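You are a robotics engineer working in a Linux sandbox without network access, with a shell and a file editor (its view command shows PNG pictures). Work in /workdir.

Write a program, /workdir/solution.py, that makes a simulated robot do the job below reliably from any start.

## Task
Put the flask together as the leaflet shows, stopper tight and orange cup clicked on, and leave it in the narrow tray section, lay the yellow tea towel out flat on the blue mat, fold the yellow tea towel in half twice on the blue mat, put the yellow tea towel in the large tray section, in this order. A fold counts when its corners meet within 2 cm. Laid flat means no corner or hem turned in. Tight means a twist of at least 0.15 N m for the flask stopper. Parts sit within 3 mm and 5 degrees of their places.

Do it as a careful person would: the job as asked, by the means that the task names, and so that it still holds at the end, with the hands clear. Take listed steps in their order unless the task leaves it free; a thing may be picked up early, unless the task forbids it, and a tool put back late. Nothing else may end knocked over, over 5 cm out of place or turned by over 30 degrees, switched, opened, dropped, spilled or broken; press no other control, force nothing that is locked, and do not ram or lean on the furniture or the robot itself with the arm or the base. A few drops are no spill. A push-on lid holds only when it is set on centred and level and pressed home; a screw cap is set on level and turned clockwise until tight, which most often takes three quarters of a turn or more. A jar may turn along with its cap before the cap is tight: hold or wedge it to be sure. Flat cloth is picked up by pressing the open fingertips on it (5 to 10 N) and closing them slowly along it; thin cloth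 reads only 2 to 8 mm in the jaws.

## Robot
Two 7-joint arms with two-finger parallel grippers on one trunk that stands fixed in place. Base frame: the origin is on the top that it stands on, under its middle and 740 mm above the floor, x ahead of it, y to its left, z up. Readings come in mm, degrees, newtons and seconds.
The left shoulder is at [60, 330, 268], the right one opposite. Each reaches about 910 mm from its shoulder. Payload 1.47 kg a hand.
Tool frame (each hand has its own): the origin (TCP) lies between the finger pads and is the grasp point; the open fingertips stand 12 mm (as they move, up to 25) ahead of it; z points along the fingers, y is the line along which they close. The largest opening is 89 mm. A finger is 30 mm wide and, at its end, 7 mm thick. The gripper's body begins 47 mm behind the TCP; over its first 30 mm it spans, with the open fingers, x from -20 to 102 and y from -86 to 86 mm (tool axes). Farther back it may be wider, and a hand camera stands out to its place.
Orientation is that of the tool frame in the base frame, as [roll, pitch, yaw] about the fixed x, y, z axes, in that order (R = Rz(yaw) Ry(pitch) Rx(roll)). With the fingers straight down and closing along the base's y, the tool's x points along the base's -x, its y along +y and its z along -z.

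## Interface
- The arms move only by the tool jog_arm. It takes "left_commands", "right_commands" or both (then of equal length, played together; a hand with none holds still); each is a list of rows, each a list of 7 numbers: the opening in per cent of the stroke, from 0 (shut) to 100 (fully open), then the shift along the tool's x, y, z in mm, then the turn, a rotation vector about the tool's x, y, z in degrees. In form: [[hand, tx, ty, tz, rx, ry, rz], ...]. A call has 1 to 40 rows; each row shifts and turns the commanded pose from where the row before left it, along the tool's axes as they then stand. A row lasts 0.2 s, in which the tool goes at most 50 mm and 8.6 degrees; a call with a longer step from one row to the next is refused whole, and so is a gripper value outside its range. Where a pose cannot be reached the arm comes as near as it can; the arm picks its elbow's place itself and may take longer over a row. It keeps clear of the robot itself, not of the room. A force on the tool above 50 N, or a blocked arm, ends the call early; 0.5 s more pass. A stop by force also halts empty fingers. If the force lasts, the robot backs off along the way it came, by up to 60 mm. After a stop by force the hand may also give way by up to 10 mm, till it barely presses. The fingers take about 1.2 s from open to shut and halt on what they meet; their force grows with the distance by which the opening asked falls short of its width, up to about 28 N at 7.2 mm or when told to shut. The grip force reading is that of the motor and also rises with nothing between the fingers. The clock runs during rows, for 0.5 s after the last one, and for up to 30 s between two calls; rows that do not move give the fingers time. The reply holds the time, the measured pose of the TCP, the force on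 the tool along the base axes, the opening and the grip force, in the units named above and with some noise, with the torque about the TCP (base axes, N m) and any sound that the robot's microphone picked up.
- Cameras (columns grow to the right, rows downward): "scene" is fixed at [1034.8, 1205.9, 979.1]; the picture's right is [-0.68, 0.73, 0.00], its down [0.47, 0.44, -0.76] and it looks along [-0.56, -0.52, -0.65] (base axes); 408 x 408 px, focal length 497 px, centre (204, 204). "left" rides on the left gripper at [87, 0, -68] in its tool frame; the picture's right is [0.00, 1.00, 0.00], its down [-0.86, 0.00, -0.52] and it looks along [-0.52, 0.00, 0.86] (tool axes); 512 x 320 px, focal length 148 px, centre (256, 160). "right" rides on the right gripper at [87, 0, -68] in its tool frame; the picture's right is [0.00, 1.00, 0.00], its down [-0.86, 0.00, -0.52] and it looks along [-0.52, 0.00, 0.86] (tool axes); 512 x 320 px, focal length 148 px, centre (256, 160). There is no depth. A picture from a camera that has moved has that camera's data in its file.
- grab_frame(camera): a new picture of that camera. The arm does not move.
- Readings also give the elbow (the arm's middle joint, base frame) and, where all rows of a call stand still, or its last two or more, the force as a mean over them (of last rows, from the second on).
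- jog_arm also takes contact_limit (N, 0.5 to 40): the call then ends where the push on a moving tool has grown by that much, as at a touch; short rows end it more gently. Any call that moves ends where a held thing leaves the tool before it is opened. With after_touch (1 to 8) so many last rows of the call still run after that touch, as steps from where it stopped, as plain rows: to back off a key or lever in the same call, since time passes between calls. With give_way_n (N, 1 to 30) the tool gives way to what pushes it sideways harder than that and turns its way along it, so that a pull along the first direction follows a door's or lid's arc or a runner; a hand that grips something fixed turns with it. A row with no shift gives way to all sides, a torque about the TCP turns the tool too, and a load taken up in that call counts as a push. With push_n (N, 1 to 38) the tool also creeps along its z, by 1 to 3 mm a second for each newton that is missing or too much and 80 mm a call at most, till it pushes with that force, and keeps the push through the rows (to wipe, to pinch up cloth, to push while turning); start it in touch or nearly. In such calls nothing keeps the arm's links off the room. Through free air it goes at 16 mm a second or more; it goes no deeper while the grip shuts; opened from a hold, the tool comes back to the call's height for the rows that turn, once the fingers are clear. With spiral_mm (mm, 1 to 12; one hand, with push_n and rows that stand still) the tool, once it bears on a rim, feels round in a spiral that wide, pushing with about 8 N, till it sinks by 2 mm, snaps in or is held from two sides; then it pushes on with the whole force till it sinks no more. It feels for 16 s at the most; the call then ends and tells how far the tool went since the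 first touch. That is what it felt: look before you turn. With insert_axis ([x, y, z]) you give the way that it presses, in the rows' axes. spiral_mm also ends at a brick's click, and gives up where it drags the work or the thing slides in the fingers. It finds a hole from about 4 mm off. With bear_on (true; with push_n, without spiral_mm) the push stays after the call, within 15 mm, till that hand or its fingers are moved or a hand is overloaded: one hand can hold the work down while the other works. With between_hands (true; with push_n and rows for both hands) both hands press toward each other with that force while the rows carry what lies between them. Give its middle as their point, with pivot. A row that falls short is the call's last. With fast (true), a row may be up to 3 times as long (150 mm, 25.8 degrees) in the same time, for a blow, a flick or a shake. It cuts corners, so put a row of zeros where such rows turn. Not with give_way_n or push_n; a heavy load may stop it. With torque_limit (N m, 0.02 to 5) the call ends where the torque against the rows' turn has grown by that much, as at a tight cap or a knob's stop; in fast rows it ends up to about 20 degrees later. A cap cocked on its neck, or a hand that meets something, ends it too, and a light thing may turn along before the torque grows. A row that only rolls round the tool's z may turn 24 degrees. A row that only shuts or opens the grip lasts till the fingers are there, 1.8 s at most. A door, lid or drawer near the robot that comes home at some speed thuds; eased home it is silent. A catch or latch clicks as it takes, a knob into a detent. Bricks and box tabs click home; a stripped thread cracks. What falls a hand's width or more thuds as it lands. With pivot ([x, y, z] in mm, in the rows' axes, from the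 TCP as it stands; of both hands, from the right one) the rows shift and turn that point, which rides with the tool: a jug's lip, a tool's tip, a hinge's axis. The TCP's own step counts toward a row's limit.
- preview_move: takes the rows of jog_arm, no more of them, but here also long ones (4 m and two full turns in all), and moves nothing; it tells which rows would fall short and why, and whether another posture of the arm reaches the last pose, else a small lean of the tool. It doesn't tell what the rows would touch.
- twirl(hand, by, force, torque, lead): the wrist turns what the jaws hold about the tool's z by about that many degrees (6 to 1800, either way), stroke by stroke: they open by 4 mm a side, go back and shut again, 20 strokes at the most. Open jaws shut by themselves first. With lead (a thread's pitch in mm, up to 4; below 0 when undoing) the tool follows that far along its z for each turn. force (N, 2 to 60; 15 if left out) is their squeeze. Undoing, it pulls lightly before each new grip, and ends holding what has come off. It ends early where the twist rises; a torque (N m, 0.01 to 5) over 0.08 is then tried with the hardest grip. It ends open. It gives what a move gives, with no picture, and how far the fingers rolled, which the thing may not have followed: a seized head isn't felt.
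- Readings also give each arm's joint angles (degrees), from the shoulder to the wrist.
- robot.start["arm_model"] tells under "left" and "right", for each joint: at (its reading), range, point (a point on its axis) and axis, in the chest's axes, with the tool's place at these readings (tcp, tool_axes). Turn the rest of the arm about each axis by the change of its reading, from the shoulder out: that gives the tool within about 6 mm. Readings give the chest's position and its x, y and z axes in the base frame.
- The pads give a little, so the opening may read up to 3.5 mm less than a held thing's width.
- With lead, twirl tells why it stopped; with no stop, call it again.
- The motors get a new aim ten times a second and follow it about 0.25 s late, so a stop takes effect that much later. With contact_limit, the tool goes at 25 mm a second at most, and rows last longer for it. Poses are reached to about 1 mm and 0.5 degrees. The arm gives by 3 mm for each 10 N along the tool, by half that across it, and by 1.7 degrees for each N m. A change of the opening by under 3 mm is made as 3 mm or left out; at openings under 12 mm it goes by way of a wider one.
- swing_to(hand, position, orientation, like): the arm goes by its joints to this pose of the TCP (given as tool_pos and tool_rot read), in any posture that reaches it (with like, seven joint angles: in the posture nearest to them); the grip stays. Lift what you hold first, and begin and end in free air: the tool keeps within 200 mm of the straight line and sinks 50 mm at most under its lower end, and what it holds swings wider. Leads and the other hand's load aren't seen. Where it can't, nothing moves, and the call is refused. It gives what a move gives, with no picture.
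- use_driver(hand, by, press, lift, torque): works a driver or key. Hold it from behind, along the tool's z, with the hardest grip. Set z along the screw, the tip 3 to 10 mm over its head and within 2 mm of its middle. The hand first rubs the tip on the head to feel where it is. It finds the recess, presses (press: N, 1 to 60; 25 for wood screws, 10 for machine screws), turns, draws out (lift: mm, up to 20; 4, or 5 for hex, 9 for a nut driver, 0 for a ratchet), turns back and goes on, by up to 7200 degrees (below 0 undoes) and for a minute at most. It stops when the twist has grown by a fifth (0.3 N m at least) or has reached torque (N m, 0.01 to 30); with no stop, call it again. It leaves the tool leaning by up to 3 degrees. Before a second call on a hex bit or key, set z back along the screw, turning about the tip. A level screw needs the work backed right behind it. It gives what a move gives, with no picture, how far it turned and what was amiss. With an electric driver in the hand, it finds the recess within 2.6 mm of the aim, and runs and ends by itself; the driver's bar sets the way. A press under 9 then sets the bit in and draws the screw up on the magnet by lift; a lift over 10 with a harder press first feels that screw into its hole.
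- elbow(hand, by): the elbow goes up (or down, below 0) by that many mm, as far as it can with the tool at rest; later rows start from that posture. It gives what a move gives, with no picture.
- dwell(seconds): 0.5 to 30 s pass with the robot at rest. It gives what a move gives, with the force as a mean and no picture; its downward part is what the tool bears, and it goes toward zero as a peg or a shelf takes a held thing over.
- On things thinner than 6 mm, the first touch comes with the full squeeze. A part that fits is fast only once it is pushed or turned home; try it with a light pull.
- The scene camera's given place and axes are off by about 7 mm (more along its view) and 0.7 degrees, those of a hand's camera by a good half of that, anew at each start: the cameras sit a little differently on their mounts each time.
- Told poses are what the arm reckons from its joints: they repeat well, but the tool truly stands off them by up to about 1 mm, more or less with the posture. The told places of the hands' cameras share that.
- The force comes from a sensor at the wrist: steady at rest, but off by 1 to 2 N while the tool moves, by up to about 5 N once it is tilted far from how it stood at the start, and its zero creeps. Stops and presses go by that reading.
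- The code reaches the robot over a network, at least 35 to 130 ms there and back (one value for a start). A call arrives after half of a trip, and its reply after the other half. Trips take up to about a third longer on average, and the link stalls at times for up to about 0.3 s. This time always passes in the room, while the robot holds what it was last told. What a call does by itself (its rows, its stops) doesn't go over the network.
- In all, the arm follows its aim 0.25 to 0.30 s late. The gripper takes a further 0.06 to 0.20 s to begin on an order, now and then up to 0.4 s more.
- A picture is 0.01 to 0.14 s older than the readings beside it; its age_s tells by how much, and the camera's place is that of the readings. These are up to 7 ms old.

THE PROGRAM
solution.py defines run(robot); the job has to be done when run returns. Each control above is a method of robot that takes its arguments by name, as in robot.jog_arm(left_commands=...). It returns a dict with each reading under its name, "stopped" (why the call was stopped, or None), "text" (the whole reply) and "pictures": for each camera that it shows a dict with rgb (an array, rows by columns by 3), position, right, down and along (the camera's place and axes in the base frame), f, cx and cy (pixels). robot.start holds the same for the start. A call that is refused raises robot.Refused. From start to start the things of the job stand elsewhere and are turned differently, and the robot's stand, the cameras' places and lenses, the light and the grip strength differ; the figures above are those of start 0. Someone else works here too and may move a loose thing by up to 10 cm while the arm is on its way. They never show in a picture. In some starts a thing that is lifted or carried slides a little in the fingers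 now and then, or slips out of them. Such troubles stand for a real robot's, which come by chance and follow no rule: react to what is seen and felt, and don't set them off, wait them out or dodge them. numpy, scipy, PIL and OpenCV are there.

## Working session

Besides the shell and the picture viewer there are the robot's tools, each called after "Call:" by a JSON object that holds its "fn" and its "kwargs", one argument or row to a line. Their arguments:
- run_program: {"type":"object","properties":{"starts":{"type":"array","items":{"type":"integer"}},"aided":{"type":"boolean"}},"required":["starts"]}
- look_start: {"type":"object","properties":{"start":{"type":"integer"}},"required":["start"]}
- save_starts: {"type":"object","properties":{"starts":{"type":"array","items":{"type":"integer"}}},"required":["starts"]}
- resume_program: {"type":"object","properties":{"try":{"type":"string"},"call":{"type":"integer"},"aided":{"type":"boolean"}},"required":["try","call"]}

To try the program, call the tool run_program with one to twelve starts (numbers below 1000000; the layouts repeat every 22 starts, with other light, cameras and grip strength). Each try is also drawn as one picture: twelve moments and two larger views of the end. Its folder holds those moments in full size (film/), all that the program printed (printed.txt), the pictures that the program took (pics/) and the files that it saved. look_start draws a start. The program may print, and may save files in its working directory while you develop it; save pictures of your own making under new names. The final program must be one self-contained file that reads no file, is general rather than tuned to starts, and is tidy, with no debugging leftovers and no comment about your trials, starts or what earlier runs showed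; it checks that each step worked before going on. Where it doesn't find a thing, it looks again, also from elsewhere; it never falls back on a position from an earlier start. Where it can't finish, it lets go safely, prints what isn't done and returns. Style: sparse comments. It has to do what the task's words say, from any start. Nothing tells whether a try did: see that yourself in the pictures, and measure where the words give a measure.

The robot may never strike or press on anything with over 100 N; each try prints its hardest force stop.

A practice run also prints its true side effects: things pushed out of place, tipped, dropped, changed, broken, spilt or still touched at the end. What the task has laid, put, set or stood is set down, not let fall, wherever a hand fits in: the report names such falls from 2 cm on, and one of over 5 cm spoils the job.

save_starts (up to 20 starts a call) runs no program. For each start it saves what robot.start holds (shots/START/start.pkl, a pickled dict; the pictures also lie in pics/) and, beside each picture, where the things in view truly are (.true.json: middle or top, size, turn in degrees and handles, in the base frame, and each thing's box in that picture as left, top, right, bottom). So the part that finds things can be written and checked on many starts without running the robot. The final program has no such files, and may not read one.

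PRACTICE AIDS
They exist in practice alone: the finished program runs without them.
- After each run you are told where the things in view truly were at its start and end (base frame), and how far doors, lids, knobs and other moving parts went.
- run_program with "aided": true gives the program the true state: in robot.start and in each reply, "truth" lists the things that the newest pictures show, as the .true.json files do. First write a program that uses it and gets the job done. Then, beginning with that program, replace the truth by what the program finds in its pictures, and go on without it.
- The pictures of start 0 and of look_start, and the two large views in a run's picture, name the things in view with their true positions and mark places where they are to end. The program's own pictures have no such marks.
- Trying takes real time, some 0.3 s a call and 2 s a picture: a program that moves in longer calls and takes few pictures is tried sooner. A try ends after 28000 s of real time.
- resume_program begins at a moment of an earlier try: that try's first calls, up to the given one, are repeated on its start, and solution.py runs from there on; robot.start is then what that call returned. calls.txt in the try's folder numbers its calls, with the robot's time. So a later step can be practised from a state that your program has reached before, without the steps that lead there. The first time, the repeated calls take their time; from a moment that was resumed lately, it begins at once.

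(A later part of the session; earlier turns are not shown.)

```bash
cd /workdir && ls && wc -l src/*.py && cat mk.sh && cat src/a_head.py src/b_motion.py
```

```text
crops.py
dev.py
g.sh
last.sh
mk.sh
mock.py
mont.py
old
pics
runs
shots
show.py
solution.py
src
start0
t_cal.py
t_cam.py
t_clear.py
t_col.py
t_k.py
t_k2.py
t_k3.py
t_leaf.py
t_m.py
t_ov.py
t_parts.py
t_ring.py
t_sh.py
t_tray.py
viz
   62 src/a_head.py
  231 src/b_motion.py
  206 src/c_view.py
  130 src/d_things.py
   63 src/e_cloth.py
   55 src/f_bench.py
  228 src/g_flask.py
  313 src/h_towel.py
   13 src/r_main.py
   39 src/x1.py
   79 src/z_dev.py
 1419 total
#!/bin/bash
# usage: mk.sh files...   (dev build)
cd /workdir/src; cat a_head.py b_motion.py c_view.py d_things.py e_cloth.py f_bench.py g_flask.py $(ls h_towel.py 2>/dev/null) z_dev.py "$@" > ../solution.py
rm -rf /workdir/viz/claim*; cd ..; python3 -c "import solution"; rm -f trace.txt
"""Assemble a flask, then spread, fold and stow a tea towel, with two arms."""
from itertools import product
from typing import Callable, NamedTuple

import cv2
import numpy as np
from scipy import ndimage, optimize
from scipy.spatial.transform import Rotation

BOTH = LEFT, RIGHT = 'left', 'right'
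UP = np.array([0.0, 0.0, 1.0])


class Trouble(Exception):
    pass


# ---------------------------------------------------------------- geometry

def unit(v):
    v = np.asarray(v, float)
    return v / (np.linalg.norm(v) + 1e-12)


def dist(a, b):
    return float(np.linalg.norm(np.asarray(a, float) - np.asarray(b, float)))


def at(xy, z):
    return np.array([xy[0], xy[1], z], float)


def heading(v):
    return float(np.degrees(np.arctan2(v[1], v[0])))


def direction(angle):
    return np.array([np.cos(np.radians(angle)), np.sin(np.radians(angle))])


def wrap(angle, period=360.0):
    return (angle + period / 2) % period - period / 2


def turn(rotvec):
    return Rotation.from_rotvec(rotvec, degrees=True).as_matrix()


def rotvec(matrix):
    return Rotation.from_matrix(matrix).as_rotvec(degrees=True)


def frame(z, x):
    z = unit(z)
    x = unit(np.asarray(x, float) - z * np.dot(x, z))
    return np.column_stack([x, np.cross(z, x), z])


def down(yaw, lean=0.0, toward=0.0):
    """Fingers down, camera on the side `yaw`, tips leaning by `lean` to the side `toward`."""
    return turn(at(direction(toward - 90), 0) * lean) @ frame(-UP, at(direction(yaw), 0))


# ---------------------------------------------------------------- arms

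ELBOW_LIMIT = -105      # the elbows keep ahead of this x, clear of the window
LEANS = range(-40, 41, 8)


class Chain:
    """Kinematics of one arm in the base frame."""

    def __init__(self, model, chest):
        self.zero = np.array(model['at'], float)
        self.range = np.array(model['range'], float)
        self.points = np.array(model['point'], float) + chest
        self.axes = np.array([unit(a) for a in model['axis']])
        self.tcp = np.array(model['tcp'], float) + chest
        self.tool = Rotation.from_matrix(np.array(model['tool_axes'], float).T).as_matrix()
        self.base = self.points[0, :2]
        self.sense = np.sign(self.axes[0, 2])

    def forward(self, q):
        rot, shift = np.eye(3), np.zeros(3)
        points, axes = [], []
        steps = Rotation.from_rotvec(self.axes * (q - self.zero)[:, None], degrees=True).as_matrix()
        for point, axis, step in zip(self.points, self.axes, steps):
            points.append(rot @ point + shift)
            axes.append(rot @ axis)
            shift = shift + rot @ (point - step @ point)
            rot = rot @ step
        return rot @ self.tcp + shift, rot @ self.tool, np.array(points), np.array(axes)

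    def inverse(self, pos, rot):
        """Joint angles for a pose with the elbow up, or None when it is not within easy reach."""
        wrist = pos - 200 * rot[:, 2]
        q = np.array([self.sense * heading(wrist[:2] - self.base), 0, 0, 110, 0, 70, 0], float)
        free = [0, 1, 3, 4, 5, 6]
        for count in range(60):
            p, r, points, axes = self.forward(q)
            if count == 0:
                x = r.T @ rot[:, 0]
                q[6] = heading(x) * np.sign(axes[6] @ r[:, 2])
                continue
            error = np.r_[pos - p, 200 * np.radians(rotvec(rot @ r.T))]
            if np.linalg.norm(error) < 0.5:
                q[6] = wrap(q[6])
                inside = (q > self.range[:, 0] + 6) & (q < self.range[:, 1] - 6)
                return q if inside.all() and q[3] > 30 and points[3, 0] > ELBOW_LIMIT else None
            jac = np.vstack([np.cross(axes, p - points).T, 200 * axes.T])[:, free]
            step = np.degrees(np.linalg.solve(jac.T @ jac + 100 * np.eye(6), jac.T @ error))
            q[free] += step * min(1.0, 20 / np.abs(step).max())
        return None

    def roll_between(self, q0, q1):
        rots = [self.forward(q0 + (q1 - q0) * s)[1] for s in np.linspace(0, 1, 9)]
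        return sum(rotvec(a.T @ b)[2] for a, b in zip(rots, rots[1:]))


class Arms:
    """Moves the hands to poses given in the base frame."""

    def __init__(self, robot):
        self.robot = robot
        self.state = robot.start
        chest = np.array(robot.start['chest position'], float)
        self.chain = {h: Chain(robot.start['arm_model'][h], chest) for h in (LEFT, RIGHT)} \
            if 'arm_model' in robot.start else load_chains()
        self.grip = {h: self.percent(self.width(h)) if self.width(h) > 9 else 0.0 for h in (LEFT, RIGHT)}
        self.aim = {h: (self.pos(h), self.rot(h)) for h in (LEFT, RIGHT)}

    def pos(self, hand):
        return np.array(self.state[hand + '_tool_pos'], float)

    def rot(self, hand):
        return Rotation.from_euler('xyz', self.state[hand + '_tool_rot'], degrees=True).as_matrix()

    def joints(self, hand):
        return np.array(self.state[hand + '_joint angles'], float)

    def width(self, hand):
        return float(self.state[hand + '_grip_width'])

    def force(self, hand):
        return np.array(self.state[hand + '_force'], float)

    def outward(self, hand, xy):
        return heading(np.asarray(xy)[:2] - self.chain[hand].base)

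    @staticmethod
    def percent(width):
        return float(np.clip(width / 0.89, 0, 100))

    def call(self, name, aims=None, **args):
        """Call the robot, and keep track of the poses that the next rows start from."""
        self.state = getattr(self.robot, name)(**args)
        trace(self, name, args)
        for hand, aim in (aims or {}).items():
            near = aim and dist(aim[0], self.pos(hand)) < 3 and np.abs(rotvec(aim[1].T @ self.rot(hand))).max() < 2
            self.aim[hand] = aim if near and not self.state['stopped'] else (self.pos(hand), self.rot(hand))
        return self.state

    def jog(self, rows, aims=None, **options):
        commands = {h + '_commands': [[float(v) for v in row] for row in r] for h, r in rows.items()}
        return self.call('jog_arm', aims or dict.fromkeys(rows), **commands, **options)

    def still(self, hand, count=1):
        return [[self.grip[hand], 0, 0, 0, 0, 0, 0]] * count

    def set_grip(self, widths):
        for hand, width in widths.items():
            self.grip[hand] = self.percent(width)
        return self.jog({h: self.still(h) for h in widths}, {h: self.aim[h] for h in widths})

    def leg(self, hand, start, goal, joints, around):
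        """A function from 0..1 to poses, the number of rows it needs, and the joints at its end."""
        (p0, r0), (p1, r1) = start, goal
        chain = self.chain[hand]
        swing = np.cross(UP, r0.T @ r1[:, 2])
        swing = unit(swing) * np.degrees(np.arctan2(np.linalg.norm(swing), r0[:, 2] @ r1[:, 2]))
        roll = rotvec((r0 @ turn(swing)).T @ r1)[2]
        if around or abs(roll) > 20:
            end = chain.inverse(p1, r1)
            if end is not None:
                roll += 360 * round((chain.roll_between(joints, end) - roll) / 360)
                joints = end
        a, b = p0[:2] - chain.base, p1[:2] - chain.base

        def pose(s):
            p = p0 + (p1 - p0) * s
            if around:
                radius = np.linalg.norm(a) * (1 - s) + np.linalg.norm(b) * s
                p[:2] = chain.base + radius * direction(heading(a) * (1 - s) + heading(b) * s)
            return p, r0 @ turn(swing * s) @ turn(UP * roll * s)

        marks = [pose(s)[0] for s in np.linspace(0, 1, 9)]
        length = 8 * max(dist(u, v) for u, v in zip(marks, marks[1:]))
        return pose, length, np.hypot(np.linalg.norm(swing), roll), joints

    def move(self, ways, step=45.0, around=False, hold=0, **options):
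        """Lead each hand through its list of (position, orientation); the hands keep in step."""
        poses = {h: [self.aim[h]] for h in ways}
        joints = {h: self.joints(h) for h in ways}
        for goals in zip(*ways.values()):
            legs, count = {}, 1
            for hand, (p, r) in zip(ways, goals):
                start = poses[hand][-1]
                goal = np.asarray(p, float), start[1] if r is None else r
                legs[hand], length, angle, joints[hand] = self.leg(hand, start, goal, joints[hand], around)
                count = max(count, int(np.ceil(length / step)), int(np.ceil(angle / 8.2)))
            for hand in ways:
                poses[hand] += [legs[hand](i / count) for i in range(1, count + 1)]
        rows = {h: [[self.grip[h], *(r0.T @ (p1 - p0)), *rotvec(r0.T @ r1)]
                    for (p0, r0), (p1, r1) in zip(way, way[1:])] + self.still(h, hold)
                for h, way in poses.items()}
        for first in range(0, len(rows[next(iter(rows))]), 40):
            aims = {h: way[:first + 41][-1] for h, way in poses.items()}
            self.jog({h: r[first:first + 40] for h, r in rows.items()}, aims, **options)
            if self.state['stopped']:
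                return False
        return all(dist(self.pos(h), poses[h][-1][0]) < 8 for h in ways)

    def go(self, hand, pos, rot=None, **options):
        return self.move({hand: [(pos, rot)]}, **options)

    def rise(self, hand, z):
        if self.pos(hand)[2] < z - 3:
            self.go(hand, at(self.aim[hand][0], z))

    def swing(self, hand, pos, rot):
        """Go by the joints to a pose, ending with the elbow up."""
        pos = np.asarray(pos, float)
        like = self.chain[hand].inverse(pos, rot)
        if like is None:
            raise Trouble(f'the {hand} hand does not reach {pos.round()}')
        pitch = -np.arcsin(np.clip(rot[2, 0], -1, 1))
        yaw = np.arctan2(rot[1, 0], rot[0, 0]) if np.hypot(*rot[:2, 0]) > 1e-6 else 0.0
        rest = (turn(UP * np.degrees(yaw)) @ turn([0, np.degrees(pitch), 0])).T @ rot
        angles = np.degrees([np.arctan2(rest[2, 1], rest[1, 1]), pitch, yaw])
        self.call('swing_to', {hand: (pos, rot)}, hand=hand, position=pos.tolist(), orientation=angles.tolist(),
                  like=like.tolist())

    def tidy(self, hand):
        """Bring a drifted elbow back up."""
        if abs(self.joints(hand)[2]) > 25 or self.state[hand + '_elbow'][0] < ELBOW_LIMIT:
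            self.call('elbow', {hand: self.aim[hand]}, hand=hand, by=150)

    def travel(self, hand, pos, rot, over):
        """Go to a pose, crossing the table no lower than `over`."""
        if dist(self.pos(hand)[:2], pos[:2]) < 20:
            over = 0
        self.rise(hand, over)
        self.swing(hand, at(pos, max(over, pos[2])), rot)
        if over > pos[2]:
            self.go(hand, pos, hold=1)

    def reach(self, hand, tips, yaw, twists=(0,)):
        """A pose with the shut fingertips at a point, closing level, leaning as little as the reach allows."""
        for lean, twist in sorted(product(LEANS, twists), key=lambda c: 2 * abs(c[0]) + abs(c[1])):
            pose = tips_at(tips, down(yaw + twist, lean, yaw + twist))
            if self.chain[hand].inverse(*pose) is not None:
                return pose
        raise Trouble(f'the {hand} hand does not reach {np.round(tips)}')

    def shift(self, hands, *steps, **options):
        """Move hands by steps from where they truly are, which after a push is not where they were sent."""
        self.move({h: [(self.pos(h) + s, None) for s in np.cumsum(steps, axis=0)] for h in hands}, **options)
        self.aim.update({h: (self.pos(h), self.rot(h)) for h in hands})

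    def feel(self, hand, z, limit=3, step=5):
        """Go straight down to z, or to the first touch; tell whether there was one."""
        self.go(hand, at(self.aim[hand][0], z), step=step, contact_limit=limit)
        return bool(self.state['stopped'])

    def push(self, hand, force, **options):
        return self.jog({hand: self.still(hand, 5)}, push_n=force, **options)

    def tips(self, hand):
        return self.pos(hand) + self.rot(hand)[:, 2] * fingers(self.width(hand))

    def picture(self, camera):
        reply = self.robot.grab_frame(camera=camera)
        record(self, camera, reply)
        return reply['pictures'][camera]


def fingers(width):
    """How far the fingertips stand ahead of the TCP at an opening."""
    return float(np.interp(width, [25, 40, 58, 75, 89], [25, 24, 21, 17, 12]))


def tips_at(point, rot):
    return np.asarray(point, float) - rot[:, 2] * fingers(0), rot
```

```bash
cd /workdir && cat src/h_towel.py src/r_main.py src/z_dev.py
```

```text
# ---------------------------------------------------------------- the towel

TOWEL = np.array([292.0, 434.0])
FRINGE = 3.0        # silhouettes come out this much too large on each side
SIDE = {LEFT: 1, RIGHT: -1}
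TWISTS = range(-90, 91, 15)
BITE = 44.0         # how far in from the hem several layers are taken
APART = 122.0       # the least distance between two hands that work side by side


class Grasp(NamedTuple):
    pose: tuple
    opening: float
    sweep: np.ndarray = np.zeros(3)     # how far the hand goes while it shuts


class TowelWork:
    """Spreads, folds and stows the towel."""

    def __init__(self, bench):
        self.bench, self.arms, self.mat = bench, bench.arms, bench.mat
        self.middle = self.mat.centre[1] + 8
        self.far = self.mat.corner((1, 0))[0]

    def see(self, pos, z=3):
        """The towel's silhouette from a place, or failing that from higher up."""
        for higher in (0, 80, 160):
            self.arms.travel(LEFT, np.add(pos, (0, 0, higher), dtype=float), down(0), over=130)
            try:
                shape = Shape(self.bench.look(LEFT), self.mat, z)
                tw()
                log('box', shape.box.centre.round(), shape.box.size.round(), round(shape.box.yaw), round(shape.area / TOWEL.prod(), 3), [round(shape.gap(s)) for s in product((-1, 1), repeat=2)])
                return shape
            except Trouble:
                continue
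        raise Trouble('the towel is not in sight')

    def overview(self):
        return self.see((345, self.middle, 330))

    def holds(self, *hands):
        return all(0.5 < self.arms.width(h) < 28 for h in hands)

    def pinch(self, grasps, force=7, rows=3):
        """Press the open fingertips on the cloth and shut them along it."""
        arms = self.arms
        for hand, grasp in grasps.items():
            arms.grip[hand] = arms.percent(grasp.opening)
        arms.move({h: [(g.pose[0] + UP * 20, g.pose[1])] for h, g in grasps.items()}, hold=3)
        arms.move({h: [g.pose] for h, g in grasps.items()}, step=5, contact_limit=4)
        arms.jog({h: arms.still(h, 5) for h in grasps}, push_n=force)
        shutting = {}
        for hand, grasp in grasps.items():
            x, y, _ = grasp.pose[1].T @ grasp.sweep / rows
            shutting[hand] = [[g, x, y, 0, 0, 0, 0] for g in np.linspace(arms.grip[hand], 7, rows + 1)[1:]] + [[0] * 7]
            arms.grip[hand] = 0.0
        arms.jog(shutting, push_n=force)
        arms.shift(grasps, UP * 25, step=15, hold=2)
        log('pinch', [(h, arms.tips(h).round(), arms.width(h), near_corner(arms.tips(h)[:2])) for h in grasps])

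    def take(self, spots):
        """Pinch up the top layer; spots gives each hand a (point, way to go deeper in, yaw)."""
        for extra in (0, 8, 16):
            grasps = {h: Grasp(self.arms.reach(h, at(xy + extra * inward, 6), yaw, TWISTS), 44 + extra)
                      for h, (xy, inward, yaw) in spots.items() if not (extra and self.holds(h))}
            for hand, grasp in grasps.items():
                self.arms.travel(hand, grasp.pose[0] + UP * 70, grasp.pose[1], over=130)
            self.pinch(grasps)
            if self.holds(*spots):
                return True
        self.release(spots)
        return False

    def take_corners(self, shape, corners):
        """Take one corner, or two with the fingers closing across the line between them."""
        spots = {}
        for hand, corner in corners.items():
            inward = shape.inward(corner)
            line = heading(corners[LEFT] - corners[RIGHT]) if len(corners) > 1 else inward
            outward = self.arms.outward(hand, corner)
            yaw = line if len(corners) > 1 else outward + wrap(line - outward, 180)
            spots[hand] = corner + 28 * direction(inward), direction(inward), yaw
        return self.take(spots)

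    def release(self, hands, away=(0, 0), opening=40):
        self.arms.set_grip(dict.fromkeys(hands, opening))
        self.arms.shift(hands, at(away, 12), UP * 85, step=30)
        if RIGHT in hands:
            self.bench.park()

    def lead(self, marks, span, middle=None, step=30, **options):
        """Lead both hands, a span apart across the table, through marks of (x, height)."""
        middle = self.middle if middle is None else middle
        self.arms.move({h: [self.arms.reach(h, (x, middle + side * span / 2, z), 90) for x, z in marks]
                        for h, side in SIDE.items()}, step, **options)
        for hand in BOTH:
            self.arms.tidy(hand)

    def span(self):
        return dist(self.arms.tips(LEFT)[:2], self.arms.tips(RIGHT)[:2])

    def stretch(self, x, most, middle=None):
        """Lift both held corners and draw them apart until the cloth is taut; gives the span."""
        arms = self.arms
        span = min(self.span(), most) - 15
        arms.shift(BOTH, UP * 70)
        self.lead([(x, 300)], span, middle, hold=1)
        arms.move({h: [(arms.aim[h][0] + (0, side * (most - span) / 2, 0), None)] for h, side in SIDE.items()},
                  step=3.5, contact_limit=2)
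        log('span', span, self.span(), arms.state['stopped'] is not None, arms.width(LEFT), arms.width(RIGHT))
        return self.span() - 4

    def lay(self, way):
        """Hang the towel from its held hem and lay it down, going away from the robot (1) or toward it (-1)."""
        span = self.stretch(self.far - 67 - 90 * (way > 0), 415)
        if way > 0:
            marks = [(-325, 300), (-320, 245), (-200, 170), (-60, 70), (0, 25), (25, 14)]
        else:
            marks = [(73, 300), (73, 200), (-17, 130), (-167, 50), (-247, 20), (-287, 14)]
        self.lead([(self.far + marks[0][0], marks[0][1])], span, hold=3)
        self.lead([(self.far + x, z) for x, z in marks[1:]], span, step=25)
        self.release(BOTH, (10 * way, 0))

    def string_out(self):
        """Hang the towel from the left hand and draw it out across the mat; gives the way it went."""
        arms = self.arms
        start, end = np.array([self.far, self.middle - 280]), np.array([self.far - 245, self.middle + 215])
        yaw = heading(start - end)
        arms.shift([LEFT], UP * 80)
        arms.swing(LEFT, *arms.reach(LEFT, (self.far - 65, np.clip(arms.pos(LEFT)[1], 200, 450), 470), yaw))
        marks = [(0, 470), (0.25, 405), (0.7, 145), (0.8, 90), (0.9, 40), (1, 16)]
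        arms.move({LEFT: [arms.reach(LEFT, at(start + (end - start) * s, z), yaw) for s, z in marks]}, 35)
        self.release([LEFT])
        return unit(end - start)

    def take_diagonal(self, shape):
        """The end that trails behind a dragged cloth is a corner, and opposite a dragged corner."""
        tail = shape.farthest(shape.centre)
        for _ in range(5):
            if not self.take_corners(shape, {LEFT: tail}):
                shape = self.overview()
                tail = shape.farthest(tail)
                continue
            way = self.string_out()
            shape = self.overview()
            head = shape.extreme(way)
            tail = shape.farthest(head)
            log('length', dist(head, tail), near_corner(head), near_corner(tail))
            if dist(head, tail) > 465 and tail[0] < self.far + 25:
                return self.take_corners(shape, {LEFT: head, RIGHT: tail})
        return False

    def take_long_hem(self):
        """Lay down the held diagonal, so that the other corners trail, and take both ends of a long hem."""
        span = self.stretch(self.far, 505, self.middle + 20)
        marks = [(13, 250), (-47, 210), (-187, 65), (-242, 16)]
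        self.lead([(self.far + x, z) for x, z in marks], span, self.middle + 20)
        self.release(BOTH)
        shape = self.overview()
        left, right = shape.extreme((-0.5, 1)), shape.extreme((-0.5, -1))
        flaps = [c for c in shape.corners() if self.far - 140 < c[0] < self.far + 35]
        hems = [(left, c) for c in flaps] + [(c, right) for c in flaps]
        hems = [hem for hem in hems if 370 < dist(*hem) < 465 and hem[1][1] < 290]
        log('flaps', [(c, round(dist(c, left)), round(dist(c, right)), near_corner(c)) for c in flaps])
        if not hems:
            return False
        return self.take_corners(shape, dict(zip(BOTH, min(hems, key=lambda hem: abs(dist(*hem) - TOWEL[1])))))

    def is_flat(self, shape):
        corners = list(product((-1, 1), repeat=2))
        return (shape.area > 0.97 * TOWEL.prod() and np.abs(shape.box.size - TOWEL - 2 * FRINGE).max() < 12
                and max(shape.gap(c) for c in corners) < 12 and abs(shape.box.yaw) < 8
                and max(self.mat.outside(shape.corner(c)) for c in corners) < 0)

    def spread(self):
        """Lay the towel out flat; the hem that trails comes out smooth, so the two long hems take turns."""
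        way = 1
        for _ in range(14):
            shape = self.overview()
            if self.is_flat(shape):
                log('FLAT')
                return shape
            if shape.area > 0.7 * TOWEL.prod() and shape.box.size[1] > 370 and abs(shape.box.yaw) < 25:
                way = -way
                held = self.take_corners(shape, {h: shape.corner((way, side)) for h, side in SIDE.items()})
            else:
                way = 1
                held = self.take_diagonal(shape) and self.take_long_hem()
            if held:
                log('LAY', way)
                self.lay(way)
        raise Trouble('the towel could not be laid out flat')

    def fold_lengthwise(self, shape):
        """Lift the towel by its middle line, so that the halves hang together, and lay it down."""
        box = shape.box
        spots = {h: (box.world((0, side * (box.size[1] / 2 - 22))), -side * box.axes[1], 90 + box.yaw)
                 for h, side in SIDE.items()}
        if not self.take(spots):
            return False
        span = self.span()
        self.lead([(box.centre[0], 145)], span, box.centre[1], step=25)
        marks = [(11, 145), (-4, 115), (-59, 60), (-119, 20), (-162, 8)]
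        self.lead([(self.far + x, z) for x, z in marks], span + 4, step=20)
        self.release(BOTH, (-15, 0), opening=30)
        return True

    def hem_grasp(self, hem, outward, rot, bite=BITE):
        """One finger stands on the cloth while the other sweeps all its layers up against it."""
        opening = bite + 14
        return Grasp(tips_at(at(hem + outward * (opening / 2 - bite), 8), rot), opening,
                     at(-outward * (opening - 6) / 2, 0))

    def left_behind(self, hand, hem, outward):
        """Whether a layer still lies where a hem was taken up."""
        patch = Grid(hem - outward * 8 - 9, hem - outward * 8 + 9, 2.0)
        share = vote([self.bench.look(hand)], is_cream, 3, patch).mean()
        log('left behind', hand, round(share, 2))
        tw()
        return share > 0.3

    def abreast(self, hand, tips, lean):
        """The pose of one of two hands side by side, with their cameras on the outside."""
        if hand == RIGHT:
            return tips_at(tips, down(0, lean, 90))
        splay = np.clip((dist(tips[:2], self.arms.chain[LEFT].base) - 255) / 4, 0, 7)
        yaw = max(180, self.arms.outward(LEFT, tips) + 193)
        return tips_at(tips, turn((0, -splay, 0)) @ down(yaw, lean, 90))

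    def lead_abreast(self, x, marks, step=25, **options):
        """Lead the hands side by side through marks of (y, height, lean)."""
        self.arms.move({h: [self.abreast(h, np.array([x - side * APART / 2, y, z]), lean * (1 - 0.2 * side))
                            for y, z, lean in marks] for h, side in SIDE.items()}, step, **options)
        log('abreast', [(self.arms.tips(h).round(), self.arms.width(h)) for h in BOTH])

    def free_end(self):
        """The middle of the strip's end that lies on the mat, seen by the hands that hold its other end."""
        corners = [Shape(self.bench.look(h), self.mat, 8).extreme((-0.6 * side, 1)) for h, side in SIDE.items()]
        log('free end', corners)
        tw()
        return np.mean(corners, axis=0) - (0, FRINGE)

    def fold_across(self, shape):
        """Take the strip's right end in both hands and lay it on its left end."""
        arms = self.arms
        end = shape.box.corner((0, -1))
        shape = self.see((end[0] - 20, end[1] + 20, 210), 6)
        near, far = shape.corner((-1, -1)), shape.corner((1, -1))
        along = unit(far - near)
        outward = np.array([along[1], -along[0]])
        hems = {h: (near + far) / 2 - side * along * APART / 2 - outward * FRINGE for h, side in SIDE.items()}
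        grasps = {h: self.hem_grasp(hem, outward, self.abreast(h, at(hem, 8), 5)[1]) for h, hem in hems.items()}
        arms.travel(LEFT, grasps[LEFT].pose[0] + UP * 50, grasps[LEFT].pose[1], over=110)
        pos, rot = grasps[RIGHT].pose
        arms.swing(RIGHT, pos + (30, -130, 90), rot)
        arms.move({RIGHT: [(pos + (8, -60, 60), None), (pos + UP * 50, None)]})
        self.pinch(grasps, 8, rows=6)
        arms.shift(BOTH, (0, 15, 15), step=15, hold=1)
        self.left_behind(RIGHT, hems[RIGHT], outward)
        x, low = (near[0] + far[0]) / 2, self.mat.corner((0, -1))[1]
        self.lead_abreast(x, [(low + 60, 120, 0), (low, 272, 0), (low, 200, 0)], hold=1)
        x, y = self.free_end()
        self.lead_abreast(x, [(y - 190, 160, 0), (y - 125, 110, 0)], hold=1)
        x, y = self.free_end()
        self.lead_abreast(x, [(y - 70, 55, 6), (y - BITE + 3, 16, 12)], step=20, hold=1)
        arms.set_grip(dict.fromkeys(BOTH, 36))
        self.lead_abreast(x, [(y - 25, 20, 14), (y + 18, 20, 18)], step=10)
        arms.shift(BOTH, (0, 10, 30), (0, -20, 60), step=25)
        arms.shift([RIGHT], (20, -150, 50))
        self.bench.park()

    def stow(self, shape):
        """Draw the folded towel by its open end over the tray's rim, so that it never hangs."""
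        arms, bench = self.arms, self.bench
        bench.find_tray()
        tray, end = bench.tray, shape.box.corner((0, 1))
        shape = self.see((end[0] - 20, end[1] - 10, 210), 10)
        outward = shape.box.axes[1]
        hem = (shape.corner((-1, 1)) + shape.corner((1, 1))) / 2 - outward * FRINGE
        grasp = self.hem_grasp(hem, outward, down(shape.box.yaw, -7, heading(outward)), BITE + 6)
        arms.travel(LEFT, grasp.pose[0] + UP * 50, grasp.pose[1], over=110)
        self.pinch({LEFT: grasp}, 8, rows=6)
        self.left_behind(LEFT, hem, outward)
        way = tray.axes[1] * np.sign(tray.axes[1][1])
        rot = down(heading(way) - 90)

        def mark(along, z):
            return tips_at(at(tray.world((LARGE_AT, 0)) + way * along, z), rot)

        first = tips_at(at(arms.tips(LEFT)[:2] + outward * 40, 22), rot)
        arms.move({LEFT: [first, mark(-300, 22), mark(-190, 22)]}, 20)
        bench.look('scene'); tw()
        arms.move({LEFT: [mark(-150, 64), mark(-80, 64)]}, 15)
        bench.look('scene'); tw()
        arms.move({LEFT: [mark(-30, 44), mark(40, 32), mark(74, 22)]}, 15)
        bench.look('scene'); tw()
        arms.set_grip({LEFT: 36})
        arms.move({LEFT: [mark(72, 70), mark(0, 150)]})
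        self.see(at(tray.world((LARGE_AT, 0)) - (20, 0), 260), 15)

    def run(self):
        log('STAGE spread')
        shape = self.spread()
        log('STAGE fold1')
        self.fold_lengthwise(shape)
        shape = self.overview()
        log('STAGE fold2')
        self.fold_across(shape)
        shape = self.see((360, self.middle - 110, 240), 10)
        log('STAGE stow')
        self.stow(shape)


def run(robot):
    bench = Bench(robot)
    try:
        FlaskWork(bench, bench.survey()).run()
    except (Trouble, robot.Refused) as why:
        print('Flask:', why)
        return
    try:
        TowelWork(bench).run()
    except (Trouble, robot.Refused) as why:
        print('Towel:', why)

# ---- dev only
import time, pickle
T0 = time.time()
import os
LOG = open('trace.txt', 'a')
START = int(os.getcwd().split('start')[-1].split('_')[0]) if 'start' in os.getcwd() else 0
def log(*a):
    print(*a, file=LOG, flush=True)
def load_chains():
    s = pickle.load(open('/workdir/shots/1/start.pkl', 'rb'))
    return {h: Chain(s['arm_model'][h], np.array(s['chest position'])) for h in (LEFT, RIGHT)}
NCALL = [0]
def trace(arms, name, args):
    s = arms.state
    NCALL[0] += 1
    hands = [h for h in (LEFT, RIGHT) if h + '_commands' in args or args.get('hand') == h] or [LEFT, RIGHT]
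    known = ('t:', 'left_', 'right_', 'chest', 'left joints allow', 'right joints allow', 'stops so far', 'hardest press', 'the left forearm leant XX')
    extra = [l for l in s['text'].split('\n') if not l.startswith(known)]
    opts = {k: v for k, v in args.items() if not k.endswith('_commands') and k not in ('hand', 'position', 'orientation', 'like')}
    line = '  [%d|%.1f|%.0f] %s %s' % (NCALL[0], s['t'], time.time() - T0, name, opts or '')
    for h in hands:
        line += ' %s p%s r%s F%s M%s w%.1f g%.0f q%s' % (h[0].upper(), s[h + '_tool_pos'], [round(v) for v in s[h + '_tool_rot']], s[h + '_force'], s[h + '_moment'][2], s[h + '_grip_width'], s[h + '_grasp_force'], [round(v) for v in s[h + '_joint angles']])
    log(line.replace(', ', ','), [e[:150] for e in extra] or '')

TRUTH = {}
NPIC = [0]
def record(arms, camera, reply, tag=''):
    seen = {t['name']: t for t in reply.get('truth', [])}
    TRUTH.update(seen)
    arms.truth = TRUTH
    os.makedirs('data', exist_ok=True)
    NPIC[0] += 1
    NCALL[0] += 1
    keep = {k: v for k, v in reply.items() if k not in ('pictures', 'text', 'truth')}
    pickle.dump(dict(camera=camera, picture=reply['pictures'][camera], truth=dict(TRUTH), seen=list(seen), state=keep), open('data/%03d.pkl' % NPIC[0], 'wb'))
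    log('  PIC', NPIC[0], camera, 'call', NCALL[0])
TNAME = {'strainer': 'tea strainer', 'stopper': 'flask stopper', 'flask': 'orange cup'}
def tr(part):
    t = TRUTH.get(TNAME.get(part.name, part.name))
    if t: log('   TRUTH', part.name, t['centre'], t['tilt'], t['yaw'], t['foot_top_z'])
def tw():
    t = TRUTH.get('yellow tea towel')
    if t:
        c = np.array(t['own_corners'])
        log('   TOWEL', [[int(v) for v in k] for k in c], t['lies_open'], t['top_z'], 'd', [round(dist(c[i, :2], c[j, :2])) for i in range(4) for j in range(i)])
def near_corner(xy):
    t = TRUTH.get('yellow tea towel')
    if not t: return None
    d = [dist(c[:2], xy) for c in t['own_corners']]
    return 'c%d@%d' % (np.argmin(d), min(d))

def restore(bench, run):
    """Calibration of an earlier try, for resumed runs."""
    cache = f'/workdir/runs/{run}/bench.pkl'
    if not os.path.exists(cache):
        ds = [pickle.load(open(f'/workdir/runs/{run}/data/{k:03d}.pkl', 'rb')) for k in range(1, 9)]
        vs = [View(d['picture'], bench.lens[d['camera']]) for d in ds]
        views, others = vs[:2] + vs[5:7], vs[2:5]
        balance(views); balance(others)
        mat = calibrate(views + vs[7:], rough_mat(views), True)
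        calibrate(others, mat, False)
        tray = find_tray(views)
        pickle.dump(({h: (l.mount, l.gain) for h, l in bench.lens.items()}, (mat.centre, mat.size, mat.yaw), (tray.centre, tray.size, tray.yaw)), open(cache, 'wb'))
    lens, mat, tray = pickle.load(open(cache, 'rb'))
    for h, (m, g) in lens.items():
        bench.lens[h].mount, bench.lens[h].gain = m, g
    bench.mat, bench.tray = Box(*mat), Box(*tray)

def claim():
    """A running number, so that calls made together can try different things."""
    n = 0
    while True:
        try:
            os.mkdir(f'/workdir/viz/claim{n}')
            log('VARIANT', n, time.strftime('%H:%M:%S'))
            return n
        except FileExistsError:
            n += 1
```

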